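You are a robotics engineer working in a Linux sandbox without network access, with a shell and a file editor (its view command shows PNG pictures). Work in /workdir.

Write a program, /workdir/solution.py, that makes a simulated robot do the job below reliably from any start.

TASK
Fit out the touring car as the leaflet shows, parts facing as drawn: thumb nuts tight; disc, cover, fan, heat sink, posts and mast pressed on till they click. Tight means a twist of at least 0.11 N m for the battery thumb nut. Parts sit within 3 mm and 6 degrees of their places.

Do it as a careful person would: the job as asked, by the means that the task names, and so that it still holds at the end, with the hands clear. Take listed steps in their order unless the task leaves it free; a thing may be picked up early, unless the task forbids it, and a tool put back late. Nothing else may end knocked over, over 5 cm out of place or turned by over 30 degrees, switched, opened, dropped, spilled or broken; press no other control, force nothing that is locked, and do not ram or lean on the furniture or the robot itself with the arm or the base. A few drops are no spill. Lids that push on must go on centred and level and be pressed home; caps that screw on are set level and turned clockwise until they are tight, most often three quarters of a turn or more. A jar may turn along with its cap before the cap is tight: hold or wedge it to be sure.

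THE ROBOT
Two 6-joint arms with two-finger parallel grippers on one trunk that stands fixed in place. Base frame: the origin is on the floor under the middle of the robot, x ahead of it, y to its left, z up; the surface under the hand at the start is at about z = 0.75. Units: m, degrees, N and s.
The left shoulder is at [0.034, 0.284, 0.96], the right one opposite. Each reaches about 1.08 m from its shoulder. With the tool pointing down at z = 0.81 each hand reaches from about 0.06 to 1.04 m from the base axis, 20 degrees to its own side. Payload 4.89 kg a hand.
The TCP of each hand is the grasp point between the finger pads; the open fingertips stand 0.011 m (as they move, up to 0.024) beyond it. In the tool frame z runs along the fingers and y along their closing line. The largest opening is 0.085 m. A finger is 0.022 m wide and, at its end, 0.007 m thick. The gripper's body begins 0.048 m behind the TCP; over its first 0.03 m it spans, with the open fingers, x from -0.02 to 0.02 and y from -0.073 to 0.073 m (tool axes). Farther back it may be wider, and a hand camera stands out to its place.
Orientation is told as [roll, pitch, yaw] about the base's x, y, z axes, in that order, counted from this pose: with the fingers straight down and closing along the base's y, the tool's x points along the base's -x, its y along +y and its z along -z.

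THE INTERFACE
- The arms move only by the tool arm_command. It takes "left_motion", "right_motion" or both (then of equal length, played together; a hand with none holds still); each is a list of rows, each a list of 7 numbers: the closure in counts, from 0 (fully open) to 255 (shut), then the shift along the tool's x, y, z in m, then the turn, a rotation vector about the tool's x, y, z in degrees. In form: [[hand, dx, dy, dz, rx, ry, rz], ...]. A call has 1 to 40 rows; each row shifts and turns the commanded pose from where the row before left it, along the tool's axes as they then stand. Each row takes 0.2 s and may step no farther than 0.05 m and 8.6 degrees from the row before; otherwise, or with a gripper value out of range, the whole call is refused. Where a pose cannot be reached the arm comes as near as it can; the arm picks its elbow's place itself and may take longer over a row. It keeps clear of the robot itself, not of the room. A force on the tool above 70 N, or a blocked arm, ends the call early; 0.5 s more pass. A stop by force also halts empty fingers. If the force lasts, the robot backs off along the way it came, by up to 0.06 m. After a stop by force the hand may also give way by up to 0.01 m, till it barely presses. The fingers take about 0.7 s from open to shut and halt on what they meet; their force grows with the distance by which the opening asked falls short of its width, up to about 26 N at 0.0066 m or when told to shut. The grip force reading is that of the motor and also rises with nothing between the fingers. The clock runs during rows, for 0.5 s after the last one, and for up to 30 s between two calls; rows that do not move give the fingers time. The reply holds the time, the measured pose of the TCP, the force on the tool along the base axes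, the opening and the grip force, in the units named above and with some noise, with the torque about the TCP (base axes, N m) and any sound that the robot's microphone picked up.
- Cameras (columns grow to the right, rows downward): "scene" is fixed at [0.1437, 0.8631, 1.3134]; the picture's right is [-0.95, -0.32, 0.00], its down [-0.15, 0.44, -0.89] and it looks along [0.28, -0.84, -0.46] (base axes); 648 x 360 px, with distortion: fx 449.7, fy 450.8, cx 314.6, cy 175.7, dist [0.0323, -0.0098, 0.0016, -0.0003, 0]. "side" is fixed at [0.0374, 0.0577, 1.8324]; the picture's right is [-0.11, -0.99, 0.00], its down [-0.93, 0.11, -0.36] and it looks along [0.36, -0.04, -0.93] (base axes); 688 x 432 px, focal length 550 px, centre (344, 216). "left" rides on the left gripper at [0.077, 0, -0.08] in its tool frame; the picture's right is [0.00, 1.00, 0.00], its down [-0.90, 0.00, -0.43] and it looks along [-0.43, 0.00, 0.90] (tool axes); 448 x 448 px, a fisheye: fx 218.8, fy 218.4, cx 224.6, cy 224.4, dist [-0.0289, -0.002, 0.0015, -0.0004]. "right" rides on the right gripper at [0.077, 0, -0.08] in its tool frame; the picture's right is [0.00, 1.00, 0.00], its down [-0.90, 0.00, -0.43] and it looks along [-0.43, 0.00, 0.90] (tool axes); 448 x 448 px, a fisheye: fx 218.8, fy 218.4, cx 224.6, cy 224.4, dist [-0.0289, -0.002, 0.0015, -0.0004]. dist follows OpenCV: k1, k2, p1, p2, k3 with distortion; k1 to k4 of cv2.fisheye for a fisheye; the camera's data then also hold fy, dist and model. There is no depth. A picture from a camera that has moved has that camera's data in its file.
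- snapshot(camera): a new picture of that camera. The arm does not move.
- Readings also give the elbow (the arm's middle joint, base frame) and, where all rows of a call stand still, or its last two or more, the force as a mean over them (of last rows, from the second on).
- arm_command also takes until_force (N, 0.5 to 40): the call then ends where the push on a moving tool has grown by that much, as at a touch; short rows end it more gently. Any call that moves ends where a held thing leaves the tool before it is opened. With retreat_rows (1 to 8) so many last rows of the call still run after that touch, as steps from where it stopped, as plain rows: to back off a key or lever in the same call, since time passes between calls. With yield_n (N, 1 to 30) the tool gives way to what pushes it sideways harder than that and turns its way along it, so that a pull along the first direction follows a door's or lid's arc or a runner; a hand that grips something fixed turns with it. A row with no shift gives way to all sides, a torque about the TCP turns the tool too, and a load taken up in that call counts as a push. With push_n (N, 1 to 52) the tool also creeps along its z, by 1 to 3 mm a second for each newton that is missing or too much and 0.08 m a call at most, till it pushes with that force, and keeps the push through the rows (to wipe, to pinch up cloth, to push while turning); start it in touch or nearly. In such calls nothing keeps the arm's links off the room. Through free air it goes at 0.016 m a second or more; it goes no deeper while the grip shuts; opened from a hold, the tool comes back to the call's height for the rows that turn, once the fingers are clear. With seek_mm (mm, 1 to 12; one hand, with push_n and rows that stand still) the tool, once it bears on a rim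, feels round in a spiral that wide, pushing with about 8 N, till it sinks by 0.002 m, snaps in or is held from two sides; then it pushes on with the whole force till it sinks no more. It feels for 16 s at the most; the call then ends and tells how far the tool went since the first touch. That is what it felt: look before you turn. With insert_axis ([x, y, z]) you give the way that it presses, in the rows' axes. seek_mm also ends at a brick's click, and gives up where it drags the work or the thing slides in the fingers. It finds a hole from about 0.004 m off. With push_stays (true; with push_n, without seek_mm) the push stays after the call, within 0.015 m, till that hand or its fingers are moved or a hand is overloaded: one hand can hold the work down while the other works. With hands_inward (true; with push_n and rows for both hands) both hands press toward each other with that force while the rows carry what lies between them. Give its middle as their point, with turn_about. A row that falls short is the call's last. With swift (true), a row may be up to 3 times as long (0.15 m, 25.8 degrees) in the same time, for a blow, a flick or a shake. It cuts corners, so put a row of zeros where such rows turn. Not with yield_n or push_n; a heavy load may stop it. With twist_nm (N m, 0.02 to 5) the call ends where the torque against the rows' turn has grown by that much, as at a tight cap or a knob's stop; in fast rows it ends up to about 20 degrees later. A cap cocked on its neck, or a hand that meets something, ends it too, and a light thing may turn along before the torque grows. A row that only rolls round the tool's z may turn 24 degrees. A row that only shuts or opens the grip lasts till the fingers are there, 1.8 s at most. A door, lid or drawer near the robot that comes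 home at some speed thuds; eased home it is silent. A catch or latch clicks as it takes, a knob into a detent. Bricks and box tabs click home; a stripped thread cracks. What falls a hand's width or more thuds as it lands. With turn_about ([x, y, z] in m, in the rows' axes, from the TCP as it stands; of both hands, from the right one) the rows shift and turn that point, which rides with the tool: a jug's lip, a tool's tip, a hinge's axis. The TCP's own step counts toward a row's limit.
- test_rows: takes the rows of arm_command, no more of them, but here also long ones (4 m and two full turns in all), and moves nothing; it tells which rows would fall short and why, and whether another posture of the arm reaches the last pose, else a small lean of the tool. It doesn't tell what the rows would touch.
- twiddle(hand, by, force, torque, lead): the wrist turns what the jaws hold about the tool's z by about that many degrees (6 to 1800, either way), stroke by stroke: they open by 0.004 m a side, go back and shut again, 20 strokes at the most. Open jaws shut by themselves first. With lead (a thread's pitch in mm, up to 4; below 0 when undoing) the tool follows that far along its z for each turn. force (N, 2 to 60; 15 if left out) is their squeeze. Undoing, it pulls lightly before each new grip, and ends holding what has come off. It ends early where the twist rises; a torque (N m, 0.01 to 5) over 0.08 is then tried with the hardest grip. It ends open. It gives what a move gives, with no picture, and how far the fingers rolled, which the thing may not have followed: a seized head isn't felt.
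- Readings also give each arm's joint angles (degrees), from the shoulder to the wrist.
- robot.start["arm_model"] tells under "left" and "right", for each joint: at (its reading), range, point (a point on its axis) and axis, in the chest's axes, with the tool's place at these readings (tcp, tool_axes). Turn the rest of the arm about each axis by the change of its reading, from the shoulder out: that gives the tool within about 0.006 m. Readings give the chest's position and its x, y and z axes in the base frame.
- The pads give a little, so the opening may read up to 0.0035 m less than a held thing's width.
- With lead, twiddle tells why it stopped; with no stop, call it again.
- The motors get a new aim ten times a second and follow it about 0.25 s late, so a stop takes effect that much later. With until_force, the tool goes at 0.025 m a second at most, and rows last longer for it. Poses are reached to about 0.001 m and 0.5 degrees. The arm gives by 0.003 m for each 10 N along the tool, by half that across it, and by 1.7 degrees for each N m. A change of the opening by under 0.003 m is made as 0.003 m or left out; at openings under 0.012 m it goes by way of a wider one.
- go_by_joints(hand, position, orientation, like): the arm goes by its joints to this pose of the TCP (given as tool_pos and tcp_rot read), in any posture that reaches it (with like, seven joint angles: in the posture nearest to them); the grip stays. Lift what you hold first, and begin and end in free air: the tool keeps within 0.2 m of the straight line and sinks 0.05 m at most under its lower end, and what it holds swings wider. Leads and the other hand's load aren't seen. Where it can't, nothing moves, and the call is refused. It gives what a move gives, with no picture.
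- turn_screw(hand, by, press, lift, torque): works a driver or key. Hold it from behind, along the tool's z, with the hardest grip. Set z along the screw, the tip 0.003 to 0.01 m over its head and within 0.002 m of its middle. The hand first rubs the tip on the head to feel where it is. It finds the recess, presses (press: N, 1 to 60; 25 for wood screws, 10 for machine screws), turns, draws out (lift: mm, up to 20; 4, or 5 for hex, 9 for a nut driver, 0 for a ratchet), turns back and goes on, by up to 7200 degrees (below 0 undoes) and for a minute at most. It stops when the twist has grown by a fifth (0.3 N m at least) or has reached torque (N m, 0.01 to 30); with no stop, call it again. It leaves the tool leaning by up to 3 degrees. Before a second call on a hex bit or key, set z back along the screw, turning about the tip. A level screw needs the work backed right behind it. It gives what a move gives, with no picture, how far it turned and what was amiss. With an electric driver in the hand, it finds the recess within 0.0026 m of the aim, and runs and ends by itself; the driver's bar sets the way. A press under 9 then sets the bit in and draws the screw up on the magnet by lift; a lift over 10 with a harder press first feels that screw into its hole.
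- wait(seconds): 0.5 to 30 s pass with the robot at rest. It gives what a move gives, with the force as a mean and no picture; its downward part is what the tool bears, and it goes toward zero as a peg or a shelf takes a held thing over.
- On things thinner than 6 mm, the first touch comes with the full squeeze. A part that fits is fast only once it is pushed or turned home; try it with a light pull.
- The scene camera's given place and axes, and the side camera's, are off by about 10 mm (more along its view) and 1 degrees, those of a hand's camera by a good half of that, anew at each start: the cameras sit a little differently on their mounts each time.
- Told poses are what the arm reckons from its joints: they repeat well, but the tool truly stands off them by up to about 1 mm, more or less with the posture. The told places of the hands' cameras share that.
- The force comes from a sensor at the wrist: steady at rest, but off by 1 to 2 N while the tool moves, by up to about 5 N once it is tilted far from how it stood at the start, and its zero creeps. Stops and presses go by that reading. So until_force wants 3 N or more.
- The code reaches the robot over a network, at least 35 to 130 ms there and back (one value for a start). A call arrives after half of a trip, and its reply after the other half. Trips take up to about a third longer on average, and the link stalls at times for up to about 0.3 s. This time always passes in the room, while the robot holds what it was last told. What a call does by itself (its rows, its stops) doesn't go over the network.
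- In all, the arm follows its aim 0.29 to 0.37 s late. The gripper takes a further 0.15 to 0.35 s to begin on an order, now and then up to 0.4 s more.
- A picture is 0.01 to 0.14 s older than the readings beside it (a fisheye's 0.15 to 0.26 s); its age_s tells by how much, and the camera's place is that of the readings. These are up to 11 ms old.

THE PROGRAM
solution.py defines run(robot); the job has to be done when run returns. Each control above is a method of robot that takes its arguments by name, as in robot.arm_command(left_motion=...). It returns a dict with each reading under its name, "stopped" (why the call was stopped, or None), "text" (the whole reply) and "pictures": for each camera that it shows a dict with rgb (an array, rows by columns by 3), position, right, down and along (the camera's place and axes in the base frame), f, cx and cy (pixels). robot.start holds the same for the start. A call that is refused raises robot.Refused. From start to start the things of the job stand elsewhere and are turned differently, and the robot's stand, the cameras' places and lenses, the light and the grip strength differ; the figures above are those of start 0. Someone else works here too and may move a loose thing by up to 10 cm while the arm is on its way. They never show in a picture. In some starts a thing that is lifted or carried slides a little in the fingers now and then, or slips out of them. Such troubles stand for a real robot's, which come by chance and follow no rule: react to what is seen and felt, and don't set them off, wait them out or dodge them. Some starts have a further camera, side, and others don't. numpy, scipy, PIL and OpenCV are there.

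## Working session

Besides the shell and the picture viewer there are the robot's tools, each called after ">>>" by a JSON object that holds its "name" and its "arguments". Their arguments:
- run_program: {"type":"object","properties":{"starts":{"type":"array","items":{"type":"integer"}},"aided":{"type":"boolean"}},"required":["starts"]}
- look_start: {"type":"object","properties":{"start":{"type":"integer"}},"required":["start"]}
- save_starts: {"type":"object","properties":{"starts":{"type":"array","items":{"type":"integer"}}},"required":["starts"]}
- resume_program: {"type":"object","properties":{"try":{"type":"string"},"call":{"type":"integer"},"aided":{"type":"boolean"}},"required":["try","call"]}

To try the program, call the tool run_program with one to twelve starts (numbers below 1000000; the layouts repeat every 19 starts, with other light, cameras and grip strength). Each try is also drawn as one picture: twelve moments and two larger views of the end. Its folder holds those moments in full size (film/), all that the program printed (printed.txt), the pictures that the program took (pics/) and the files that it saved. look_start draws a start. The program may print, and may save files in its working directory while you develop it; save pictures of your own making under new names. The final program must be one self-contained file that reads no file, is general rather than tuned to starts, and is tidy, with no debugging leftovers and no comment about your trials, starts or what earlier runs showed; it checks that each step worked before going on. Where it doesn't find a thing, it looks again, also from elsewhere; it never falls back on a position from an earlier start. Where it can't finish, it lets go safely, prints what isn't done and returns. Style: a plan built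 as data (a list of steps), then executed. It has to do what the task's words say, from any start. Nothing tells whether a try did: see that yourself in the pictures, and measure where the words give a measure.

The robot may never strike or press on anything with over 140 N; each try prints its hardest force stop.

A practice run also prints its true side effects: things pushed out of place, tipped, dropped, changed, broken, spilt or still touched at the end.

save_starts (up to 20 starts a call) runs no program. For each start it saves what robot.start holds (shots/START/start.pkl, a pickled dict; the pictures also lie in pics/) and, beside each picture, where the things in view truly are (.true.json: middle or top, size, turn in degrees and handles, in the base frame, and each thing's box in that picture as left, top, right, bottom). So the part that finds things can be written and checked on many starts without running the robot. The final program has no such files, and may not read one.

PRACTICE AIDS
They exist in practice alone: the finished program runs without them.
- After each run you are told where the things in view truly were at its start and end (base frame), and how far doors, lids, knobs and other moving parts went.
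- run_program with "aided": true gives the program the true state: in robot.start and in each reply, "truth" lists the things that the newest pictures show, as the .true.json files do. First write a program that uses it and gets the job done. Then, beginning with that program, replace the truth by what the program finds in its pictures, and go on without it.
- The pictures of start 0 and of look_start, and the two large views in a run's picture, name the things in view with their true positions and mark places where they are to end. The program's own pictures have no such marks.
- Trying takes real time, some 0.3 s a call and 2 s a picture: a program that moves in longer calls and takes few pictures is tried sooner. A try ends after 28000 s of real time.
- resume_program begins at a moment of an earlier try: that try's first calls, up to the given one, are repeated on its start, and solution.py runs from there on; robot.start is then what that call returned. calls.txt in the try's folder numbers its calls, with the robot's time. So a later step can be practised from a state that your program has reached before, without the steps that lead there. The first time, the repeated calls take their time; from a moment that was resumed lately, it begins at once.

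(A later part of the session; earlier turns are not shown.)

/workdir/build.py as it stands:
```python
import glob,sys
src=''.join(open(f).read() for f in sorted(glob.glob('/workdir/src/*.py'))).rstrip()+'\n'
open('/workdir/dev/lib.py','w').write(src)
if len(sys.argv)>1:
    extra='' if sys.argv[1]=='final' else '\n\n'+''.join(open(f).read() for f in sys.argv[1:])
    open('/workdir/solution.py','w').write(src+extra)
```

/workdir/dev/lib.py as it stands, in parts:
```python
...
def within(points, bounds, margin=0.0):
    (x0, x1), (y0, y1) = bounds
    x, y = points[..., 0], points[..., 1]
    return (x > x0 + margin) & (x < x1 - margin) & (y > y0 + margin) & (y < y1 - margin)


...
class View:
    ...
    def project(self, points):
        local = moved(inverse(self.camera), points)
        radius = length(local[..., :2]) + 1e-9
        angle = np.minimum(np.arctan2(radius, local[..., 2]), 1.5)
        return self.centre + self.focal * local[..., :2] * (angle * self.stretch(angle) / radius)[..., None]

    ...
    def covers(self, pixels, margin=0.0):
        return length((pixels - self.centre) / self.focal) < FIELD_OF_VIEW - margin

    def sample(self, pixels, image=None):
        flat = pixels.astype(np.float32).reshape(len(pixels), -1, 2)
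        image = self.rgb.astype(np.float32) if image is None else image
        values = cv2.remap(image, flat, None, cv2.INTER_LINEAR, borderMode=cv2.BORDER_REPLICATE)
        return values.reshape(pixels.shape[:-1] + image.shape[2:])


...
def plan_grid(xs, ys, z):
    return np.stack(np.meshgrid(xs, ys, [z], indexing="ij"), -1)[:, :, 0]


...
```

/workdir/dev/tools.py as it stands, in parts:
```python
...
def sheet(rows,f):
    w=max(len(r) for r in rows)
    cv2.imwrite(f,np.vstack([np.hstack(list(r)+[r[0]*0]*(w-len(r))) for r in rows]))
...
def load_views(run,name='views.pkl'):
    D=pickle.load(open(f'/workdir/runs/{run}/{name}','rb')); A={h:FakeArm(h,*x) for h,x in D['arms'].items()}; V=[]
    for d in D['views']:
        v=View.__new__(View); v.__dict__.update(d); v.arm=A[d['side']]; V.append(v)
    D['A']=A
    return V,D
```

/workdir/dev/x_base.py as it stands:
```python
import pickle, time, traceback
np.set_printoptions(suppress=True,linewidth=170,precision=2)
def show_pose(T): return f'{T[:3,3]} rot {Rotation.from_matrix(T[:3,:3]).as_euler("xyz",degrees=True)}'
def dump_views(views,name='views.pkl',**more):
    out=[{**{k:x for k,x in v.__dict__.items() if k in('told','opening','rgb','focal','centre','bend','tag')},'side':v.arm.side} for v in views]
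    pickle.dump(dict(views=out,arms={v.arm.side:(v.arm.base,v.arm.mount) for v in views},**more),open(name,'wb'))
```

>>> {"name": "run_program", "arguments": {"starts": [0,1,2,3,5,7,9,12,14,16,17,18], "aided": true}}

```text
start 0: the program ran to its end; ended at 107 s after 68 calls; force stops 0; side effects: none; picture: runs/008_start0/film.png
truly, at the start (base frame, m): car servo middle [0.689, 0.243, 0.77], turned -32.0 degrees; car receiver middle [0.327, 0.227, 0.767], turned -120.0 degrees; car speed controller middle [0.476, 0.236, 0.776], turned 165.0 degrees; car motor middle [0.356, -0.333, 0.784], turned 85.0 degrees; race battery middle [0.308, -0.175, 0.77], turned 81.0 degrees; battery strap middle [0.383, -0.1, 0.772], turned -90.0 degrees; foam bumper middle [0.644, 0.064, 0.775], turned 176.0 degrees; bumper plate middle [0.37, 0.078, 0.772], turned 65.0 degrees; lap transponder middle [0.386, -0.204, 0.772], turned 82.0 degrees; servo disc middle [0.495, 0.366, 0.77], turned -45.0 degrees; receiver cover middle [0.64, 0.322, 0.772], turned 32.0 degrees; cooling fan middle [0.634, 0.21, 0.771], turned 129.0 degrees; motor heat sink middle [0.68, -0.313, 0.758], turned 4.0 degrees; battery thumb nut middle [0.428, -0.17, 0.771], turned -119.0 degrees; battery thumb nut middle [0.558, -0.216, 0.771], turned -80.0 degrees; body shell post middle [0.449, 0.379, 0.773], turned -12.0 degrees
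truly, at the end (base frame, m): car servo middle [0.689, 0.243, 0.77], turned -32.0 degrees; car receiver middle [0.327, 0.227, 0.767], turned -120.0 degrees; car speed controller middle [0.476, 0.236, 0.776], turned 165.0 degrees; car motor middle [0.356, -0.333, 0.784], turned 85.0 degrees; race battery middle [0.308, -0.175, 0.77], turned 81.0 degrees; battery strap middle [0.383, -0.1, 0.772], turned -90.0 degrees; foam bumper middle [0.644, 0.064, 0.775], turned 176.0 degrees; bumper plate middle [0.37, 0.078, 0.772], turned 65.0 degrees; lap transponder middle [0.386, -0.204, 0.772], turned 82.0 degrees; servo disc middle [0.495, 0.366, 0.77], turned -45.0 degrees; receiver cover middle [0.64, 0.322, 0.772], turned 32.0 degrees; cooling fan middle [0.634, 0.21, 0.771], turned 129.0 degrees; motor heat sink middle [0.68, -0.313, 0.758], turned 4.0 degrees; battery thumb nut middle [0.428, -0.17, 0.771], turned -119.0 degrees; battery thumb nut middle [0.558, -0.216, 0.771], turned -80.0 degrees; body shell post middle [0.449, 0.379, 0.773], turned -12.0 degrees
left 0.7132095012061344
right 0.7729459665913305
left [-5.83 -6.6  -3.94  0.29  0.13  0.34] [543.23  24.9  766.03] rot [-0.08 -0.   90.12]
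right [-1.54  5.63  0.46 -0.39  0.49  0.73] [542.89  25.03 765.9 ] rot [ 0.   -0.02 89.9 ]
[ -48.81 -170.69  -12.45] rot [-0.17  0.1   0.51] 33 109.2435712814331 8.412175787 106.6

start 1: the program ran to its end; ended at 111 s after 68 calls; force stops 0; side effects: none; picture: runs/008_start1/film.png
truly, at the start (base frame, m): car servo middle [0.495, 0.229, 0.786], turned -103.0 degrees; car receiver middle [0.713, 0.211, 0.766], turned 14.0 degrees; car speed controller middle [0.719, 0.283, 0.76], turned -102.0 degrees; car motor middle [0.556, -0.407, 0.768], turned 104.0 degrees; race battery middle [0.552, -0.197, 0.778], turned 28.0 degrees; battery strap middle [0.433, -0.1, 0.772], turned -90.0 degrees; foam bumper middle [0.425, 0.175, 0.775], turned 0.0 degrees; bumper plate middle [0.495, -0.004, 0.772], turned 13.0 degrees; lap transponder middle [0.493, -0.286, 0.772], turned 101.0 degrees; servo disc middle [0.58, 0.234, 0.77], turned 103.0 degrees; receiver cover middle [0.614, 0.304, 0.772], turned 66.0 degrees; cooling fan middle [0.72, 0.333, 0.762], turned 90.0 degrees; motor heat sink middle [0.657, -0.378, 0.767], turned -124.0 degrees; battery thumb nut middle [0.468, -0.17, 0.771], turned 103.0 degrees; battery thumb nut middle [0.348, -0.009, 0.755], turned -8.0 degrees; body shell post middle [0.49, 0.358, 0.773], turned -11.0 degrees
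truly, at the end (base frame, m): car servo middle [0.495, 0.229, 0.786], turned -103.0 degrees; car receiver middle [0.713, 0.211, 0.766], turned 14.0 degrees; car speed controller middle [0.719, 0.283, 0.76], turned -102.0 degrees; car motor middle [0.556, -0.407, 0.768], turned 104.0 degrees; race battery middle [0.552, -0.197, 0.778], turned 28.0 degrees; battery strap middle [0.433, -0.1, 0.772], turned -90.0 degrees; foam bumper middle [0.425, 0.175, 0.775], turned 0.0 degrees; bumper plate middle [0.495, -0.004, 0.772], turned 13.0 degrees; lap transponder middle [0.493, -0.286, 0.772], turned 101.0 degrees; servo disc middle [0.58, 0.234, 0.77], turned 103.0 degrees; receiver cover middle [0.614, 0.304, 0.772], turned 66.0 degrees; cooling fan middle [0.72, 0.333, 0.762], turned 90.0 degrees; motor heat sink middle [0.657, -0.378, 0.767], turned -124.0 degrees; battery thumb nut middle [0.468, -0.17, 0.771], turned 103.0 degrees; battery thumb nut middle [0.348, -0.009, 0.755], turned -8.0 degrees; body shell post middle [0.49, 0.358, 0.773], turned -11.0 degrees
left 0.7749005002903194
right 0.7734691678372082
left [-4.16  1.3   4.9  -0.31  0.18 -0.38] [592.73  24.66 765.36] rot [-0.01  0.08 90.15]
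right [  0.97   3.21 -11.49   0.1    0.53  -0.24] [593.1   24.89 766.03] rot [-0.02 -0.07 90.06]
[ -20.82 -189.7   -11.91] rot [-0.12 -0.27  8.84] 33 104.59244656562805 9.857708649 111.2

start 2: the program ran to its end; ended at 113 s after 68 calls; force stops 0; side effects: none; picture: runs/008_start2/film.png
truly, at the start (base frame, m): car servo middle [0.586, 0.272, 0.786], turned 155.0 degrees; car receiver middle [0.582, 0.344, 0.774], turned -139.0 degrees; car speed controller middle [0.802, 0.313, 0.76], turned -15.0 degrees; car motor middle [0.811, -0.204, 0.768], turned 63.0 degrees; race battery middle [0.606, -0.315, 0.778], turned -91.0 degrees; battery strap middle [0.467, -0.154, 0.772], turned -89.0 degrees; foam bumper middle [0.453, 0.18, 0.775], turned -154.0 degrees; bumper plate middle [0.471, -0.013, 0.772], turned -17.0 degrees; lap transponder middle [0.503, -0.297, 0.772], turned 31.0 degrees; servo disc middle [0.749, 0.358, 0.77], turned 178.0 degrees; receiver cover middle [0.732, 0.284, 0.772], turned 110.0 degrees; cooling fan middle [0.541, 0.217, 0.771], turned -102.0 degrees; motor heat sink middle [0.749, -0.174, 0.774], turned 93.0 degrees; battery thumb nut middle [0.516, -0.178, 0.771], turned -15.0 degrees; battery thumb nut middle [0.422, -0.167, 0.755], turned 173.0 degrees; body shell post middle [0.533, 0.313, 0.773], turned -82.0 degrees
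truly, at the end (base frame, m): car servo middle [0.586, 0.272, 0.786], turned 155.0 degrees; car receiver middle [0.582, 0.344, 0.774], turned -139.0 degrees; car speed controller middle [0.802, 0.313, 0.76], turned -15.0 degrees; car motor middle [0.811, -0.204, 0.768], turned 63.0 degrees; race battery middle [0.606, -0.315, 0.778], turned -91.0 degrees; battery strap middle [0.467, -0.154, 0.772], turned -89.0 degrees; foam bumper middle [0.453, 0.18, 0.775], turned -154.0 degrees; bumper plate middle [0.471, -0.013, 0.772], turned -17.0 degrees; lap transponder middle [0.503, -0.297, 0.772], turned 31.0 degrees; servo disc middle [0.749, 0.358, 0.77], turned 178.0 degrees; receiver cover middle [0.732, 0.284, 0.772], turned 110.0 degrees; cooling fan middle [0.541, 0.217, 0.771], turned -102.0 degrees; motor heat sink middle [0.749, -0.174, 0.774], turned 93.0 degrees; battery thumb nut middle [0.516, -0.178, 0.771], turned -15.0 degrees; battery thumb nut middle [0.422, -0.167, 0.755], turned 173.0 degrees; body shell post middle [0.533, 0.313, 0.773], turned -82.0 degrees
left 0.7716778805884977
right 0.73409842655825
left [-2.47  1.02  7.76  0.17  0.56  0.04] [643.3   24.81 765.74] rot [-0.09  0.02 90.05]
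right [ 1.74  5.99  1.39 -0.34  0.36 -0.09] [642.9   25.43 766.3 ] rot [-0.09 -0.08 89.91]
[  36.5  -189.91  -12.62] rot [-0.03  0.1  -9.08] 33 100.61336350440979 9.699546736 112.6

start 3: the program ran to its end; ended at 113 s after 68 calls; force stops 0; side effects: none; picture: runs/008_start3/film.png
truly, at the start (base frame, m): car servo middle [0.842, 0.066, 0.77], turned 94.0 degrees; car receiver middle [0.449, -0.005, 0.758], turned -124.0 degrees; car speed controller middle [0.775, 0.181, 0.776], turned -27.0 degrees; car motor middle [0.457, -0.241, 0.768], turned -162.0 degrees; race battery middle [0.799, -0.356, 0.778], turned 10.0 degrees; battery strap middle [0.556, -0.191, 0.772], turned 94.0 degrees; foam bumper middle [0.479, 0.207, 0.769], turned -179.0 degrees; bumper plate middle [0.482, 0.052, 0.769], turned -108.0 degrees; lap transponder middle [0.667, -0.437, 0.758], turned -10.0 degrees; servo disc middle [0.746, 0.261, 0.77], turned 92.0 degrees; receiver cover middle [0.833, 0.152, 0.756], turned -29.0 degrees; cooling fan middle [0.826, 0.254, 0.755], turned 168.0 degrees; motor heat sink middle [0.509, -0.358, 0.774], turned -75.0 degrees; battery thumb nut middle [0.599, -0.236, 0.771], turned -73.0 degrees; battery thumb nut middle [0.477, -0.312, 0.755], turned -161.0 degrees; body shell post middle [0.554, 0.292, 0.773], turned 10.0 degrees
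truly, at the end (base frame, m): car servo middle [0.842, 0.066, 0.77], turned 94.0 degrees; car receiver middle [0.449, -0.005, 0.758], turned -124.0 degrees; car speed controller middle [0.775, 0.181, 0.776], turned -27.0 degrees; car motor middle [0.457, -0.241, 0.768], turned -162.0 degrees; race battery middle [0.799, -0.356, 0.778], turned 10.0 degrees; battery strap middle [0.556, -0.191, 0.772], turned 94.0 degrees; foam bumper middle [0.479, 0.207, 0.769], turned -179.0 degrees; bumper plate middle [0.482, 0.052, 0.769], turned -108.0 degrees; lap transponder middle [0.667, -0.437, 0.758], turned -10.0 degrees; servo disc middle [0.746, 0.261, 0.77], turned 92.0 degrees; receiver cover middle [0.833, 0.152, 0.756], turned -29.0 degrees; cooling fan middle [0.826, 0.254, 0.755], turned 168.0 degrees; motor heat sink middle [0.509, -0.358, 0.774], turned -75.0 degrees; battery thumb nut middle [0.599, -0.236, 0.771], turned -73.0 degrees; battery thumb nut middle [0.477, -0.312, 0.755], turned -161.0 degrees; body shell post middle [0.554, 0.292, 0.773], turned 10.0 degrees
left 0.7569758737478245
right 0.1762359109911113
left [ 0.55  0.7  11.68 -0.02  0.37  0.46] [693.18 -24.84 766.61] rot [-0.08 -0.01 90.07]
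right [  1.54 -12.57  -4.44  -1.64  -0.16  -0.27] [692.75 -75.34 764.13] rot [ 0.   -0.02 89.35]
[  39.57 -184.24  -12.81] rot [ 0.03 -0.01 -0.37] 33 105.83626747131348 9.651916029 112.9

start 5: the program ran to its end; ended at 117 s after 68 calls; force stops 0; side effects: none; picture: runs/008_start5/film.png
truly, at the start (base frame, m): car servo middle [0.448, 0.279, 0.76], turned -128.0 degrees; car receiver middle [0.626, 0.186, 0.774], turned -26.0 degrees; car speed controller middle [0.591, -0.028, 0.776], turned 148.0 degrees; car motor middle [0.833, -0.315, 0.774], turned -89.0 degrees; race battery middle [0.678, -0.413, 0.778], turned 4.0 degrees; battery strap middle [0.503, -0.182, 0.772], turned -4.0 degrees; foam bumper middle [0.498, 0.125, 0.775], turned -23.0 degrees; bumper plate middle [0.467, 0.014, 0.766], turned -65.0 degrees; lap transponder middle [0.469, -0.311, 0.756], turned 116.0 degrees; servo disc middle [0.839, 0.244, 0.754], turned 44.0 degrees; receiver cover middle [0.744, 0.277, 0.772], turned -172.0 degrees; cooling fan middle [0.633, 0.272, 0.771], turned 21.0 degrees; motor heat sink middle [0.793, -0.235, 0.774], turned -84.0 degrees; battery thumb nut middle [0.635, -0.29, 0.771], turned -135.0 degrees; battery thumb nut middle [0.481, -0.379, 0.755], turned 98.0 degrees; body shell post middle [0.57, 0.24, 0.789], turned -90.0 degrees
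truly, at the end (base frame, m): car servo middle [0.448, 0.279, 0.76], turned -128.0 degrees; car receiver middle [0.626, 0.186, 0.774], turned -26.0 degrees; car speed controller middle [0.591, -0.028, 0.776], turned 148.0 degrees; car motor middle [0.833, -0.315, 0.774], turned -89.0 degrees; race battery middle [0.678, -0.413, 0.778], turned 4.0 degrees; battery strap middle [0.503, -0.182, 0.772], turned -4.0 degrees; foam bumper middle [0.498, 0.125, 0.775], turned -23.0 degrees; bumper plate middle [0.467, 0.014, 0.766], turned -65.0 degrees; lap transponder middle [0.469, -0.311, 0.756], turned 116.0 degrees; servo disc middle [0.839, 0.244, 0.754], turned 44.0 degrees; receiver cover middle [0.744, 0.277, 0.772], turned -172.0 degrees; cooling fan middle [0.633, 0.272, 0.771], turned 21.0 degrees; motor heat sink middle [0.793, -0.235, 0.774], turned -84.0 degrees; battery thumb nut middle [0.635, -0.29, 0.771], turned -135.0 degrees; battery thumb nut middle [0.481, -0.379, 0.755], turned 98.0 degrees; body shell post middle [0.57, 0.24, 0.789], turned -90.0 degrees
left 0.771008714008964
right 0.7689895329738244
left [ 0.06 -0.08  0.46 -0.21  0.44  0.04] [692.91 -25.21 765.46] rot [ 0.    0.03 90.04]
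right [3.84 3.71 9.39 0.24 0.03 0.71] [692.94 -25.13 765.59] rot [ 0.   -0.   89.88]
[ -48.56 -194.48  -12.45] rot [-0.1   0.05  7.75] 33 107.10829496383667 8.188767357 117.2

start 7: the program ran to its end; ended at 112 s after 68 calls; force stops 0; side effects: none; picture: runs/008_start7/film.png
truly, at the start (base frame, m): car servo middle [0.829, 0.224, 0.77], turned 127.0 degrees; car receiver middle [0.646, 0.277, 0.774], turned 6.0 degrees; car speed controller middle [0.596, -0.101, 0.776], turned -107.0 degrees; car motor middle [0.733, -0.24, 0.784], turned 84.0 degrees; race battery middle [0.498, -0.386, 0.778], turned -113.0 degrees; battery strap middle [0.66, -0.399, 0.772], turned -114.0 degrees; foam bumper middle [0.462, 0.085, 0.759], turned -10.0 degrees; bumper plate middle [0.533, -0.01, 0.772], turned 0.0 degrees; lap transponder middle [0.799, -0.442, 0.762], turned -167.0 degrees; servo disc middle [0.814, 0.12, 0.754], turned 39.0 degrees; receiver cover middle [0.822, 0.304, 0.764], turned -27.0 degrees; cooling fan middle [0.736, 0.242, 0.771], turned -97.0 degrees; motor heat sink middle [0.859, -0.311, 0.758], turned 117.0 degrees; battery thumb nut middle [0.598, -0.263, 0.771], turned -176.0 degrees; battery thumb nut middle [0.522, -0.301, 0.771], turned 35.0 degrees; body shell post middle [0.595, 0.203, 0.773], turned -104.0 degrees
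truly, at the end (base frame, m): car servo middle [0.829, 0.224, 0.77], turned 127.0 degrees; car receiver middle [0.646, 0.277, 0.774], turned 6.0 degrees; car speed controller middle [0.596, -0.101, 0.776], turned -107.0 degrees; car motor middle [0.733, -0.24, 0.784], turned 84.0 degrees; race battery middle [0.498, -0.386, 0.778], turned -113.0 degrees; battery strap middle [0.66, -0.399, 0.772], turned -114.0 degrees; foam bumper middle [0.462, 0.085, 0.759], turned -10.0 degrees; bumper plate middle [0.533, -0.01, 0.772], turned 0.0 degrees; lap transponder middle [0.799, -0.442, 0.762], turned -167.0 degrees; servo disc middle [0.814, 0.12, 0.754], turned 39.0 degrees; receiver cover middle [0.822, 0.304, 0.764], turned -27.0 degrees; cooling fan middle [0.736, 0.242, 0.771], turned -97.0 degrees; motor heat sink middle [0.859, -0.311, 0.758], turned 117.0 degrees; battery thumb nut middle [0.598, -0.263, 0.771], turned -176.0 degrees; battery thumb nut middle [0.522, -0.301, 0.771], turned 35.0 degrees; body shell post middle [0.595, 0.203, 0.773], turned -104.0 degrees
left 0.7583596365221751
right 0.7700967892255514
left [ -0.55   5.   -15.35   0.1   -0.35   0.19] [693.28 -24.64 766.58] rot [ 0.02  0.09 90.  ]
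right [0.16 2.26 1.47 0.01 0.56 0.08] [692.93 -25.16 765.9 ] rot [ 0.05 -0.04 89.88]
[  66.04 -197.03  -12.52] rot [-0.06  0.15 -3.24] 33 111.39172220230103 8.819700767 112.1

start 9: the program ran to its end; ended at 111 s after 68 calls; force stops 0; side effects: none; picture: runs/008_start9/film.png
truly, at the start (base frame, m): car servo middle [0.695, 0.319, 0.77], turned 43.0 degrees; car receiver middle [0.692, 0.136, 0.758], turned -65.0 degrees; car speed controller middle [0.68, 0.223, 0.766], turned -105.0 degrees; car motor middle [0.467, -0.227, 0.784], turned -180.0 degrees; race battery middle [0.354, -0.297, 0.778], turned 125.0 degrees; battery strap middle [0.38, -0.143, 0.772], turned -111.0 degrees; foam bumper middle [0.323, 0.228, 0.768], turned -178.0 degrees; bumper plate middle [0.399, -0.007, 0.772], turned -154.0 degrees; lap transponder middle [0.297, -0.151, 0.756], turned 75.0 degrees; servo disc middle [0.317, 0.323, 0.754], turned 162.0 degrees; receiver cover middle [0.483, 0.365, 0.772], turned -116.0 degrees; cooling fan middle [0.434, 0.171, 0.771], turned 1.0 degrees; motor heat sink middle [0.676, -0.337, 0.758], turned 47.0 degrees; battery thumb nut middle [0.467, -0.18, 0.771], turned 103.0 degrees; battery thumb nut middle [0.68, -0.12, 0.755], turned 90.0 degrees; body shell post middle [0.42, 0.29, 0.789], turned -90.0 degrees
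truly, at the end (base frame, m): car servo middle [0.695, 0.319, 0.77], turned 43.0 degrees; car receiver middle [0.692, 0.136, 0.758], turned -65.0 degrees; car speed controller middle [0.68, 0.223, 0.766], turned -105.0 degrees; car motor middle [0.467, -0.227, 0.784], turned -180.0 degrees; race battery middle [0.354, -0.297, 0.778], turned 125.0 degrees; battery strap middle [0.38, -0.143, 0.772], turned -111.0 degrees; foam bumper middle [0.323, 0.228, 0.768], turned -178.0 degrees; bumper plate middle [0.399, -0.007, 0.772], turned -154.0 degrees; lap transponder middle [0.297, -0.151, 0.756], turned 75.0 degrees; servo disc middle [0.317, 0.323, 0.754], turned 162.0 degrees; receiver cover middle [0.483, 0.365, 0.772], turned -116.0 degrees; cooling fan middle [0.434, 0.171, 0.771], turned 1.0 degrees; motor heat sink middle [0.676, -0.337, 0.758], turned 47.0 degrees; battery thumb nut middle [0.467, -0.18, 0.771], turned 103.0 degrees; battery thumb nut middle [0.68, -0.12, 0.755], turned 90.0 degrees; body shell post middle [0.42, 0.29, 0.789], turned -90.0 degrees
left 0.7607232748885737
right 0.7771809373889499
left [ 3.7  -6.35 -7.8  -0.32 -0.54  0.08] [543.96  24.9  766.46] rot [-0.1  -0.   90.14]
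right [ -1.97   4.52 -11.66   0.24   0.76   0.33] [543.21  25.27 766.38] rot [-0.01 -0.01 89.96]
[  48.84 -198.97  -12.43] rot [-0.08  0.12  1.04] 33 110.67567682266235 8.327022059 111.3

start 12: the program ran to its end; ended at 117 s after 66 calls; force stops 0; side effects: none; picture: runs/008_start12/film.png
truly, at the start (base frame, m): car servo middle [0.441, 0.228, 0.76], turned 65.0 degrees; car receiver middle [0.839, 0.051, 0.758], turned -79.0 degrees; car speed controller middle [0.77, 0.153, 0.776], turned -4.0 degrees; car motor middle [0.868, -0.29, 0.768], turned 164.0 degrees; race battery middle [0.719, -0.513, 0.772], turned 52.0 degrees; battery strap middle [0.511, -0.238, 0.772], turned -109.0 degrees; foam bumper middle [0.529, 0.051, 0.775], turned -53.0 degrees; bumper plate middle [0.464, -0.074, 0.756], turned 4.0 degrees; lap transponder middle [0.445, -0.262, 0.756], turned 60.0 degrees; servo disc middle [0.856, 0.179, 0.754], turned -65.0 degrees; receiver cover middle [0.775, 0.252, 0.772], turned -86.0 degrees; cooling fan middle [0.478, 0.156, 0.762], turned -97.0 degrees; motor heat sink middle [0.795, -0.389, 0.774], turned 57.0 degrees; battery thumb nut middle [0.638, -0.235, 0.771], turned 83.0 degrees; battery thumb nut middle [0.79, -0.28, 0.773], turned 152.0 degrees; body shell post middle [0.588, 0.235, 0.773], turned -104.0 degrees
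truly, at the end (base frame, m): car servo middle [0.441, 0.228, 0.76], turned 65.0 degrees; car receiver middle [0.839, 0.051, 0.758], turned -79.0 degrees; car speed controller middle [0.77, 0.153, 0.776], turned -4.0 degrees; car motor middle [0.868, -0.29, 0.768], turned 164.0 degrees; race battery middle [0.719, -0.513, 0.772], turned 52.0 degrees; battery strap middle [0.511, -0.238, 0.772], turned -109.0 degrees; foam bumper middle [0.529, 0.051, 0.775], turned -53.0 degrees; bumper plate middle [0.464, -0.074, 0.756], turned 4.0 degrees; lap transponder middle [0.445, -0.262, 0.756], turned 60.0 degrees; servo disc middle [0.856, 0.179, 0.754], turned -65.0 degrees; receiver cover middle [0.775, 0.252, 0.772], turned -86.0 degrees; cooling fan middle [0.478, 0.156, 0.762], turned -97.0 degrees; motor heat sink middle [0.795, -0.389, 0.774], turned 57.0 degrees; battery thumb nut middle [0.638, -0.235, 0.771], turned 83.0 degrees; battery thumb nut middle [0.79, -0.28, 0.773], turned 152.0 degrees; body shell post middle [0.588, 0.235, 0.773], turned -104.0 degrees
left 0.7618595470100282
right 0.7740266376013029
left [ 0.55 -1.11 -3.96 -0.34  0.39 -0.36] [693.15 -74.75 766.24] rot [ 0.01  0.03 89.97]
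right [ 2.3   5.68 -9.33  0.52  0.06  0.14] [692.82 -74.85 766.21] rot [ 0.03 -0.04 89.89]
[ -25.12 -198.57  -12.87] rot [-0.01  0.09 -0.27] 32 104.34217166900635 8.850671808 117.0

start 14: the program ran to its end; ended at 107 s after 68 calls; force stops 0; side effects: none; picture: runs/008_start14/film.png
truly, at the start (base frame, m): car servo middle [0.549, 0.301, 0.786], turned -156.0 degrees; car receiver middle [0.622, 0.01, 0.774], turned -90.0 degrees; car speed controller middle [0.316, 0.317, 0.76], turned -145.0 degrees; car motor middle [0.717, -0.335, 0.768], turned 119.0 degrees; race battery middle [0.347, -0.401, 0.778], turned 132.0 degrees; battery strap middle [0.351, -0.215, 0.772], turned -139.0 degrees; foam bumper middle [0.329, 0.083, 0.769], turned 5.0 degrees; bumper plate middle [0.346, -0.042, 0.772], turned 139.0 degrees; lap transponder middle [0.528, -0.44, 0.756], turned 111.0 degrees; servo disc middle [0.674, 0.053, 0.754], turned 84.0 degrees; receiver cover middle [0.444, 0.159, 0.772], turned -35.0 degrees; cooling fan middle [0.681, 0.294, 0.755], turned 172.0 degrees; motor heat sink middle [0.468, -0.471, 0.758], turned -54.0 degrees; battery thumb nut middle [0.45, -0.231, 0.771], turned 54.0 degrees; battery thumb nut middle [0.579, -0.452, 0.755], turned -46.0 degrees; body shell post middle [0.42, 0.24, 0.789], turned -90.0 degrees
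truly, at the end (base frame, m): car servo middle [0.549, 0.301, 0.786], turned -156.0 degrees; car receiver middle [0.622, 0.01, 0.774], turned -90.0 degrees; car speed controller middle [0.316, 0.317, 0.76], turned -145.0 degrees; car motor middle [0.717, -0.335, 0.768], turned 119.0 degrees; race battery middle [0.347, -0.401, 0.778], turned 132.0 degrees; battery strap middle [0.351, -0.215, 0.772], turned -139.0 degrees; foam bumper middle [0.329, 0.083, 0.769], turned 5.0 degrees; bumper plate middle [0.346, -0.042, 0.772], turned 139.0 degrees; lap transponder middle [0.528, -0.44, 0.756], turned 111.0 degrees; servo disc middle [0.674, 0.053, 0.754], turned 84.0 degrees; receiver cover middle [0.444, 0.159, 0.772], turned -35.0 degrees; cooling fan middle [0.681, 0.294, 0.755], turned 172.0 degrees; motor heat sink middle [0.468, -0.471, 0.758], turned -54.0 degrees; battery thumb nut middle [0.45, -0.231, 0.771], turned 54.0 degrees; battery thumb nut middle [0.579, -0.452, 0.755], turned -46.0 degrees; body shell post middle [0.42, 0.24, 0.789], turned -90.0 degrees
left 0.7560031470330939
right 0.6895434207531661
left [ 1.43 -2.51  8.56 -0.54  0.51 -0.31] [543.84 -25.34 766.11] rot [-0.1   0.01 90.08]
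right [ -1.2   -0.28 -13.81  -0.44   0.21   0.4 ] [542.85 -25.02 765.92] rot [-0.01 -0.05 89.88]
[  -1.74 -191.64  -12.94] rot [-0.02 -0.13  0.52] 33 111.25516104698181 8.321221527 107.1

start 16: the program ran to its end; ended at 124 s after 68 calls; force stops 0; side effects: none; picture: runs/008_start16/film.png
truly, at the start (base frame, m): car servo middle [0.737, 0.4, 0.786], turned -139.0 degrees; car receiver middle [0.769, 0.292, 0.758], turned -160.0 degrees; car speed controller middle [0.407, 0.079, 0.766], turned -107.0 degrees; car motor middle [0.805, -0.224, 0.768], turned -1.0 degrees; race battery middle [0.6, -0.373, 0.771], turned 113.0 degrees; battery strap middle [0.486, -0.071, 0.772], turned 56.0 degrees; foam bumper middle [0.513, 0.21, 0.775], turned -56.0 degrees; bumper plate middle [0.763, -0.043, 0.756], turned 179.0 degrees; lap transponder middle [0.662, -0.129, 0.772], turned 14.0 degrees; servo disc middle [0.796, 0.355, 0.754], turned -7.0 degrees; receiver cover middle [0.722, 0.238, 0.772], turned 177.0 degrees; cooling fan middle [0.73, 0.125, 0.771], turned 170.0 degrees; motor heat sink middle [0.468, -0.24, 0.774], turned 89.0 degrees; battery thumb nut middle [0.582, -0.09, 0.771], turned 1.0 degrees; battery thumb nut middle [0.716, -0.362, 0.755], turned -31.0 degrees; body shell post middle [0.522, 0.359, 0.774], turned 66.0 degrees
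truly, at the end (base frame, m): car servo middle [0.737, 0.4, 0.786], turned -139.0 degrees; car receiver middle [0.769, 0.292, 0.758], turned -160.0 degrees; car speed controller middle [0.407, 0.079, 0.766], turned -107.0 degrees; car motor middle [0.805, -0.224, 0.768], turned -1.0 degrees; race battery middle [0.6, -0.373, 0.771], turned 113.0 degrees; battery strap middle [0.486, -0.071, 0.772], turned 56.0 degrees; foam bumper middle [0.513, 0.21, 0.775], turned -56.0 degrees; bumper plate middle [0.763, -0.043, 0.756], turned 179.0 degrees; lap transponder middle [0.662, -0.129, 0.772], turned 14.0 degrees; servo disc middle [0.796, 0.355, 0.754], turned -7.0 degrees; receiver cover middle [0.722, 0.238, 0.772], turned 177.0 degrees; cooling fan middle [0.73, 0.125, 0.771], turned 170.0 degrees; motor heat sink middle [0.468, -0.24, 0.774], turned 89.0 degrees; battery thumb nut middle [0.582, -0.09, 0.771], turned 1.0 degrees; battery thumb nut middle [0.716, -0.362, 0.755], turned -31.0 degrees; body shell post middle [0.522, 0.359, 0.774], turned 66.0 degrees
left 0.7821496447170632
right 0.7260399978497704
left [-3.38  3.31  4.12 -0.35  0.32 -0.25] [642.82  75.12 765.89] rot [ 0.01 -0.   89.98]
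right [-1.38 -1.46 -5.76 -0.25  0.21 -0.29] [642.36  74.76 765.17] rot [ 0.04 -0.02 89.89]
[  15.53 -167.63  -12.43] rot [-0.04  0.02  3.16] 33 120.8360903263092 9.191509598 123.9

start 17: the program ran to its end; ended at 113 s after 68 calls; force stops 0; side effects: none; picture: runs/008_start17/film.png
truly, at the start (base frame, m): car servo middle [0.828, 0.407, 0.76], turned -2.0 degrees; car receiver middle [0.825, 0.248, 0.758], turned -61.0 degrees; car speed controller middle [0.461, 0.169, 0.76], turned 143.0 degrees; car motor middle [0.694, -0.372, 0.768], turned 78.0 degrees; race battery middle [0.596, -0.372, 0.771], turned 98.0 degrees; battery strap middle [0.66, -0.211, 0.772], turned 105.0 degrees; foam bumper middle [0.534, 0.252, 0.775], turned 178.0 degrees; bumper plate middle [0.53, 0.024, 0.772], turned 171.0 degrees; lap transponder middle [0.532, -0.094, 0.772], turned 7.0 degrees; servo disc middle [0.495, 0.387, 0.77], turned -66.0 degrees; receiver cover middle [0.766, 0.255, 0.772], turned 1.0 degrees; cooling fan middle [0.603, 0.115, 0.771], turned -53.0 degrees; motor heat sink middle [0.518, -0.268, 0.774], turned 44.0 degrees; battery thumb nut middle [0.599, -0.114, 0.771], turned 51.0 degrees; battery thumb nut middle [0.484, -0.167, 0.757], turned -91.0 degrees; body shell post middle [0.614, 0.385, 0.773], turned -12.0 degrees
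truly, at the end (base frame, m): car servo middle [0.828, 0.407, 0.76], turned -2.0 degrees; car receiver middle [0.825, 0.248, 0.758], turned -61.0 degrees; car speed controller middle [0.461, 0.169, 0.76], turned 143.0 degrees; car motor middle [0.694, -0.372, 0.768], turned 78.0 degrees; race battery middle [0.596, -0.372, 0.771], turned 98.0 degrees; battery strap middle [0.66, -0.211, 0.772], turned 105.0 degrees; foam bumper middle [0.534, 0.252, 0.775], turned 178.0 degrees; bumper plate middle [0.53, 0.024, 0.772], turned 171.0 degrees; lap transponder middle [0.532, -0.094, 0.772], turned 7.0 degrees; servo disc middle [0.495, 0.387, 0.77], turned -66.0 degrees; receiver cover middle [0.766, 0.255, 0.772], turned 1.0 degrees; cooling fan middle [0.603, 0.115, 0.771], turned -53.0 degrees; motor heat sink middle [0.518, -0.268, 0.774], turned 44.0 degrees; battery thumb nut middle [0.599, -0.114, 0.771], turned 51.0 degrees; battery thumb nut middle [0.484, -0.167, 0.757], turned -91.0 degrees; body shell post middle [0.614, 0.385, 0.773], turned -12.0 degrees
left 0.7770435395528472
right 0.7895557122812209
left [ 2.25  7.83 -8.25  0.65  0.12 -0.69] [693.26  74.84 765.96] rot [-0.06  0.01 90.11]
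right [-4.68  3.39 -9.05  0.3  -0.32  0.02] [693.05  75.06 765.87] rot [ 0.03 -0.03 89.93]
[ -65.8  -201.15  -12.7 ] rot [-0.01  0.03  8.6 ] 33 114.47092509269714 8.526016108 113.0

start 18: the program ran to its end; ended at 109 s after 68 calls; force stops 0; side effects: none; picture: runs/008_start18/film.png
truly, at the start (base frame, m): car servo middle [0.734, 0.004, 0.76], turned 65.0 degrees; car receiver middle [0.59, 0.286, 0.774], turned -94.0 degrees; car speed controller middle [0.44, 0.103, 0.776], turned 159.0 degrees; car motor middle [0.588, -0.17, 0.784], turned 147.0 degrees; race battery middle [0.395, -0.168, 0.778], turned 169.0 degrees; battery strap middle [0.397, -0.052, 0.772], turned -107.0 degrees; foam bumper middle [0.364, 0.226, 0.759], turned -6.0 degrees; bumper plate middle [0.367, 0.096, 0.756], turned -160.0 degrees; lap transponder middle [0.685, -0.354, 0.756], turned -38.0 degrees; servo disc middle [0.705, 0.414, 0.76], turned 92.0 degrees; receiver cover middle [0.457, 0.263, 0.772], turned -68.0 degrees; cooling fan middle [0.43, 0.188, 0.771], turned -170.0 degrees; motor heat sink middle [0.614, -0.258, 0.774], turned 24.0 degrees; battery thumb nut middle [0.474, -0.146, 0.771], turned -46.0 degrees; battery thumb nut middle [0.713, -0.171, 0.755], turned 7.0 degrees; body shell post middle [0.47, 0.34, 0.789], turned -90.0 degrees
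truly, at the end (base frame, m): car servo middle [0.734, 0.004, 0.76], turned 65.0 degrees; car receiver middle [0.59, 0.286, 0.774], turned -94.0 degrees; car speed controller middle [0.44, 0.103, 0.776], turned 159.0 degrees; car motor middle [0.588, -0.17, 0.784], turned 147.0 degrees; race battery middle [0.395, -0.168, 0.778], turned 169.0 degrees; battery strap middle [0.397, -0.052, 0.772], turned -107.0 degrees; foam bumper middle [0.364, 0.226, 0.759], turned -6.0 degrees; bumper plate middle [0.367, 0.096, 0.756], turned -160.0 degrees; lap transponder middle [0.685, -0.354, 0.756], turned -38.0 degrees; servo disc middle [0.705, 0.414, 0.76], turned 92.0 degrees; receiver cover middle [0.457, 0.263, 0.772], turned -68.0 degrees; cooling fan middle [0.43, 0.188, 0.771], turned -170.0 degrees; motor heat sink middle [0.614, -0.258, 0.774], turned 24.0 degrees; battery thumb nut middle [0.474, -0.146, 0.771], turned -46.0 degrees; battery thumb nut middle [0.713, -0.171, 0.755], turned 7.0 degrees; body shell post middle [0.47, 0.34, 0.789], turned -90.0 degrees
left 0.7789385791243283
right 0.7621971349311571
left [-1.56  4.22 -6.3   0.13  0.4   0.23] [592.74  74.9  765.7 ] rot [-0.02 -0.01 90.08]
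right [ 6.89 -0.72  4.44 -0.35 -0.08  0.37] [592.44  75.14 765.75] rot [ 0.05 -0.11 90.12]
[  -1.16 -174.77  -12.04] rot [-0.05  0.1   3.49] 33 108.86904048919678 8.535704468 108.6
```

```bash
cd /workdir
cat > tmp/t.py <<'EOF'
from tools import *
ims=[]
g=plan_grid(np.arange(-390,390,8),np.arange(-100,195,8),0).reshape(-1,3); g=g[~within(g,((-190,220),(-120,120)))]
for i in (0,1,2,3,5,7,9,12,14,16,17,18):
    V,D=load_views(f'008_start{i}')
    for h in('left','right'):
        C=[]
        for v in V:
            if v.side!=h: continue
            uv=v.project(g); ok=v.covers(uv,.05)&(uv[:,1]<240)
            if ok.sum()>50: C.append(np.median(v.sample(uv[ok]),0))
        C=np.array(C); print(i,h,np.median(C,0),'lum',np.percentile(C.mean(1),[0,25,75,100]).round(),'chroma sd',(C/C.mean(1,keepdims=True)).std(0).round(3))
    ims+=[V[14].rgb[:330,:,::-1] if i%2 else V[-6].rgb[:330,:,::-1]]
sheet([ims[i:i+4] for i in (0,4,8)],'tmp/a.png')
EOF
./py tmp/t.py
```

```text
0 left [138.09 158.6  176.97] lum [139. 151. 162. 166.] chroma sd [0. 0. 0.]
0 right [149.28 165.62 187.62] lum [150. 161. 175. 192.] chroma sd [0.01 0.01 0.01]
1 left [139.78 151.82 161.13] lum [123. 146. 170. 199.] chroma sd [0.   0.   0.01]
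1 right [149.18 161.16 162.57] lum [144. 152. 165. 185.] chroma sd [0.01 0.01 0.01]
2 left [176.85 192.64 190.23] lum [149. 179. 200. 238.] chroma sd [0.02 0.   0.02]
2 right [160.55 173.73 173.37] lum [155. 163. 172. 197.] chroma sd [0.02 0.01 0.01]
3 left [133.42 159.19 164.62] lum [124. 146. 161. 185.] chroma sd [0. 0. 0.]
3 right [254.82 254.78 254.66] lum [254. 255. 255. 255.] chroma sd [0. 0. 0.]
5 left [160.18 175.93 181.83] lum [142. 158. 186. 198.] chroma sd [0. 0. 0.]
5 right [172.08 187.84 192.58] lum [156. 178. 187. 195.] chroma sd [0.01 0.01 0.01]
7 left [142.25 168.7  187.95] lum [140. 154. 177. 196.] chroma sd [0.01 0.   0.01]
7 right [157.34 178.88 193.08] lum [157. 171. 179. 206.] chroma sd [0.01 0.01 0.  ]
9 left [155.54 174.29 183.08] lum [142. 164. 179. 199.] chroma sd [0. 0. 0.]
9 right [149.19 169.43 176.46] lum [147. 154. 172. 194.] chroma sd [0.01 0.   0.01]
12 left [161.96 185.86 195.14] lum [ 71. 168. 197. 214.] chroma sd [0. 0. 0.]
12 right [154.29 159.15 158.82] lum [135. 152. 161. 168.] chroma sd [0.   0.   0.01]
14 left [168.9  188.97 184.06] lum [157. 177. 185. 212.] chroma sd [0.   0.   0.01]
14 right [166.14 183.85 181.  ] lum [155. 166. 186. 190.] chroma sd [0.01 0.   0.01]
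16 left [142.73 164.51 173.  ] lum [ 79. 152. 165. 182.] chroma sd [0.01 0.01 0.02]
16 right [154.08 167.98 171.8 ] lum [142. 152. 169. 176.] chroma sd [0.01 0.   0.01]
17 left [155.5  181.54 191.37] lum [130. 163. 185. 213.] chroma sd [0.01 0.   0.01]
17 right [175.09 192.48 197.29] lum [170. 175. 195. 207.] chroma sd [0.01 0.   0.  ]
18 left [151.67 165.9  164.15] lum [145. 153. 175. 189.] chroma sd [0.01 0.   0.01]
18 right [162.35 179.06 177.32] lum [150. 160. 182. 193.] chroma sd [0.01 0.01 0.01]
```

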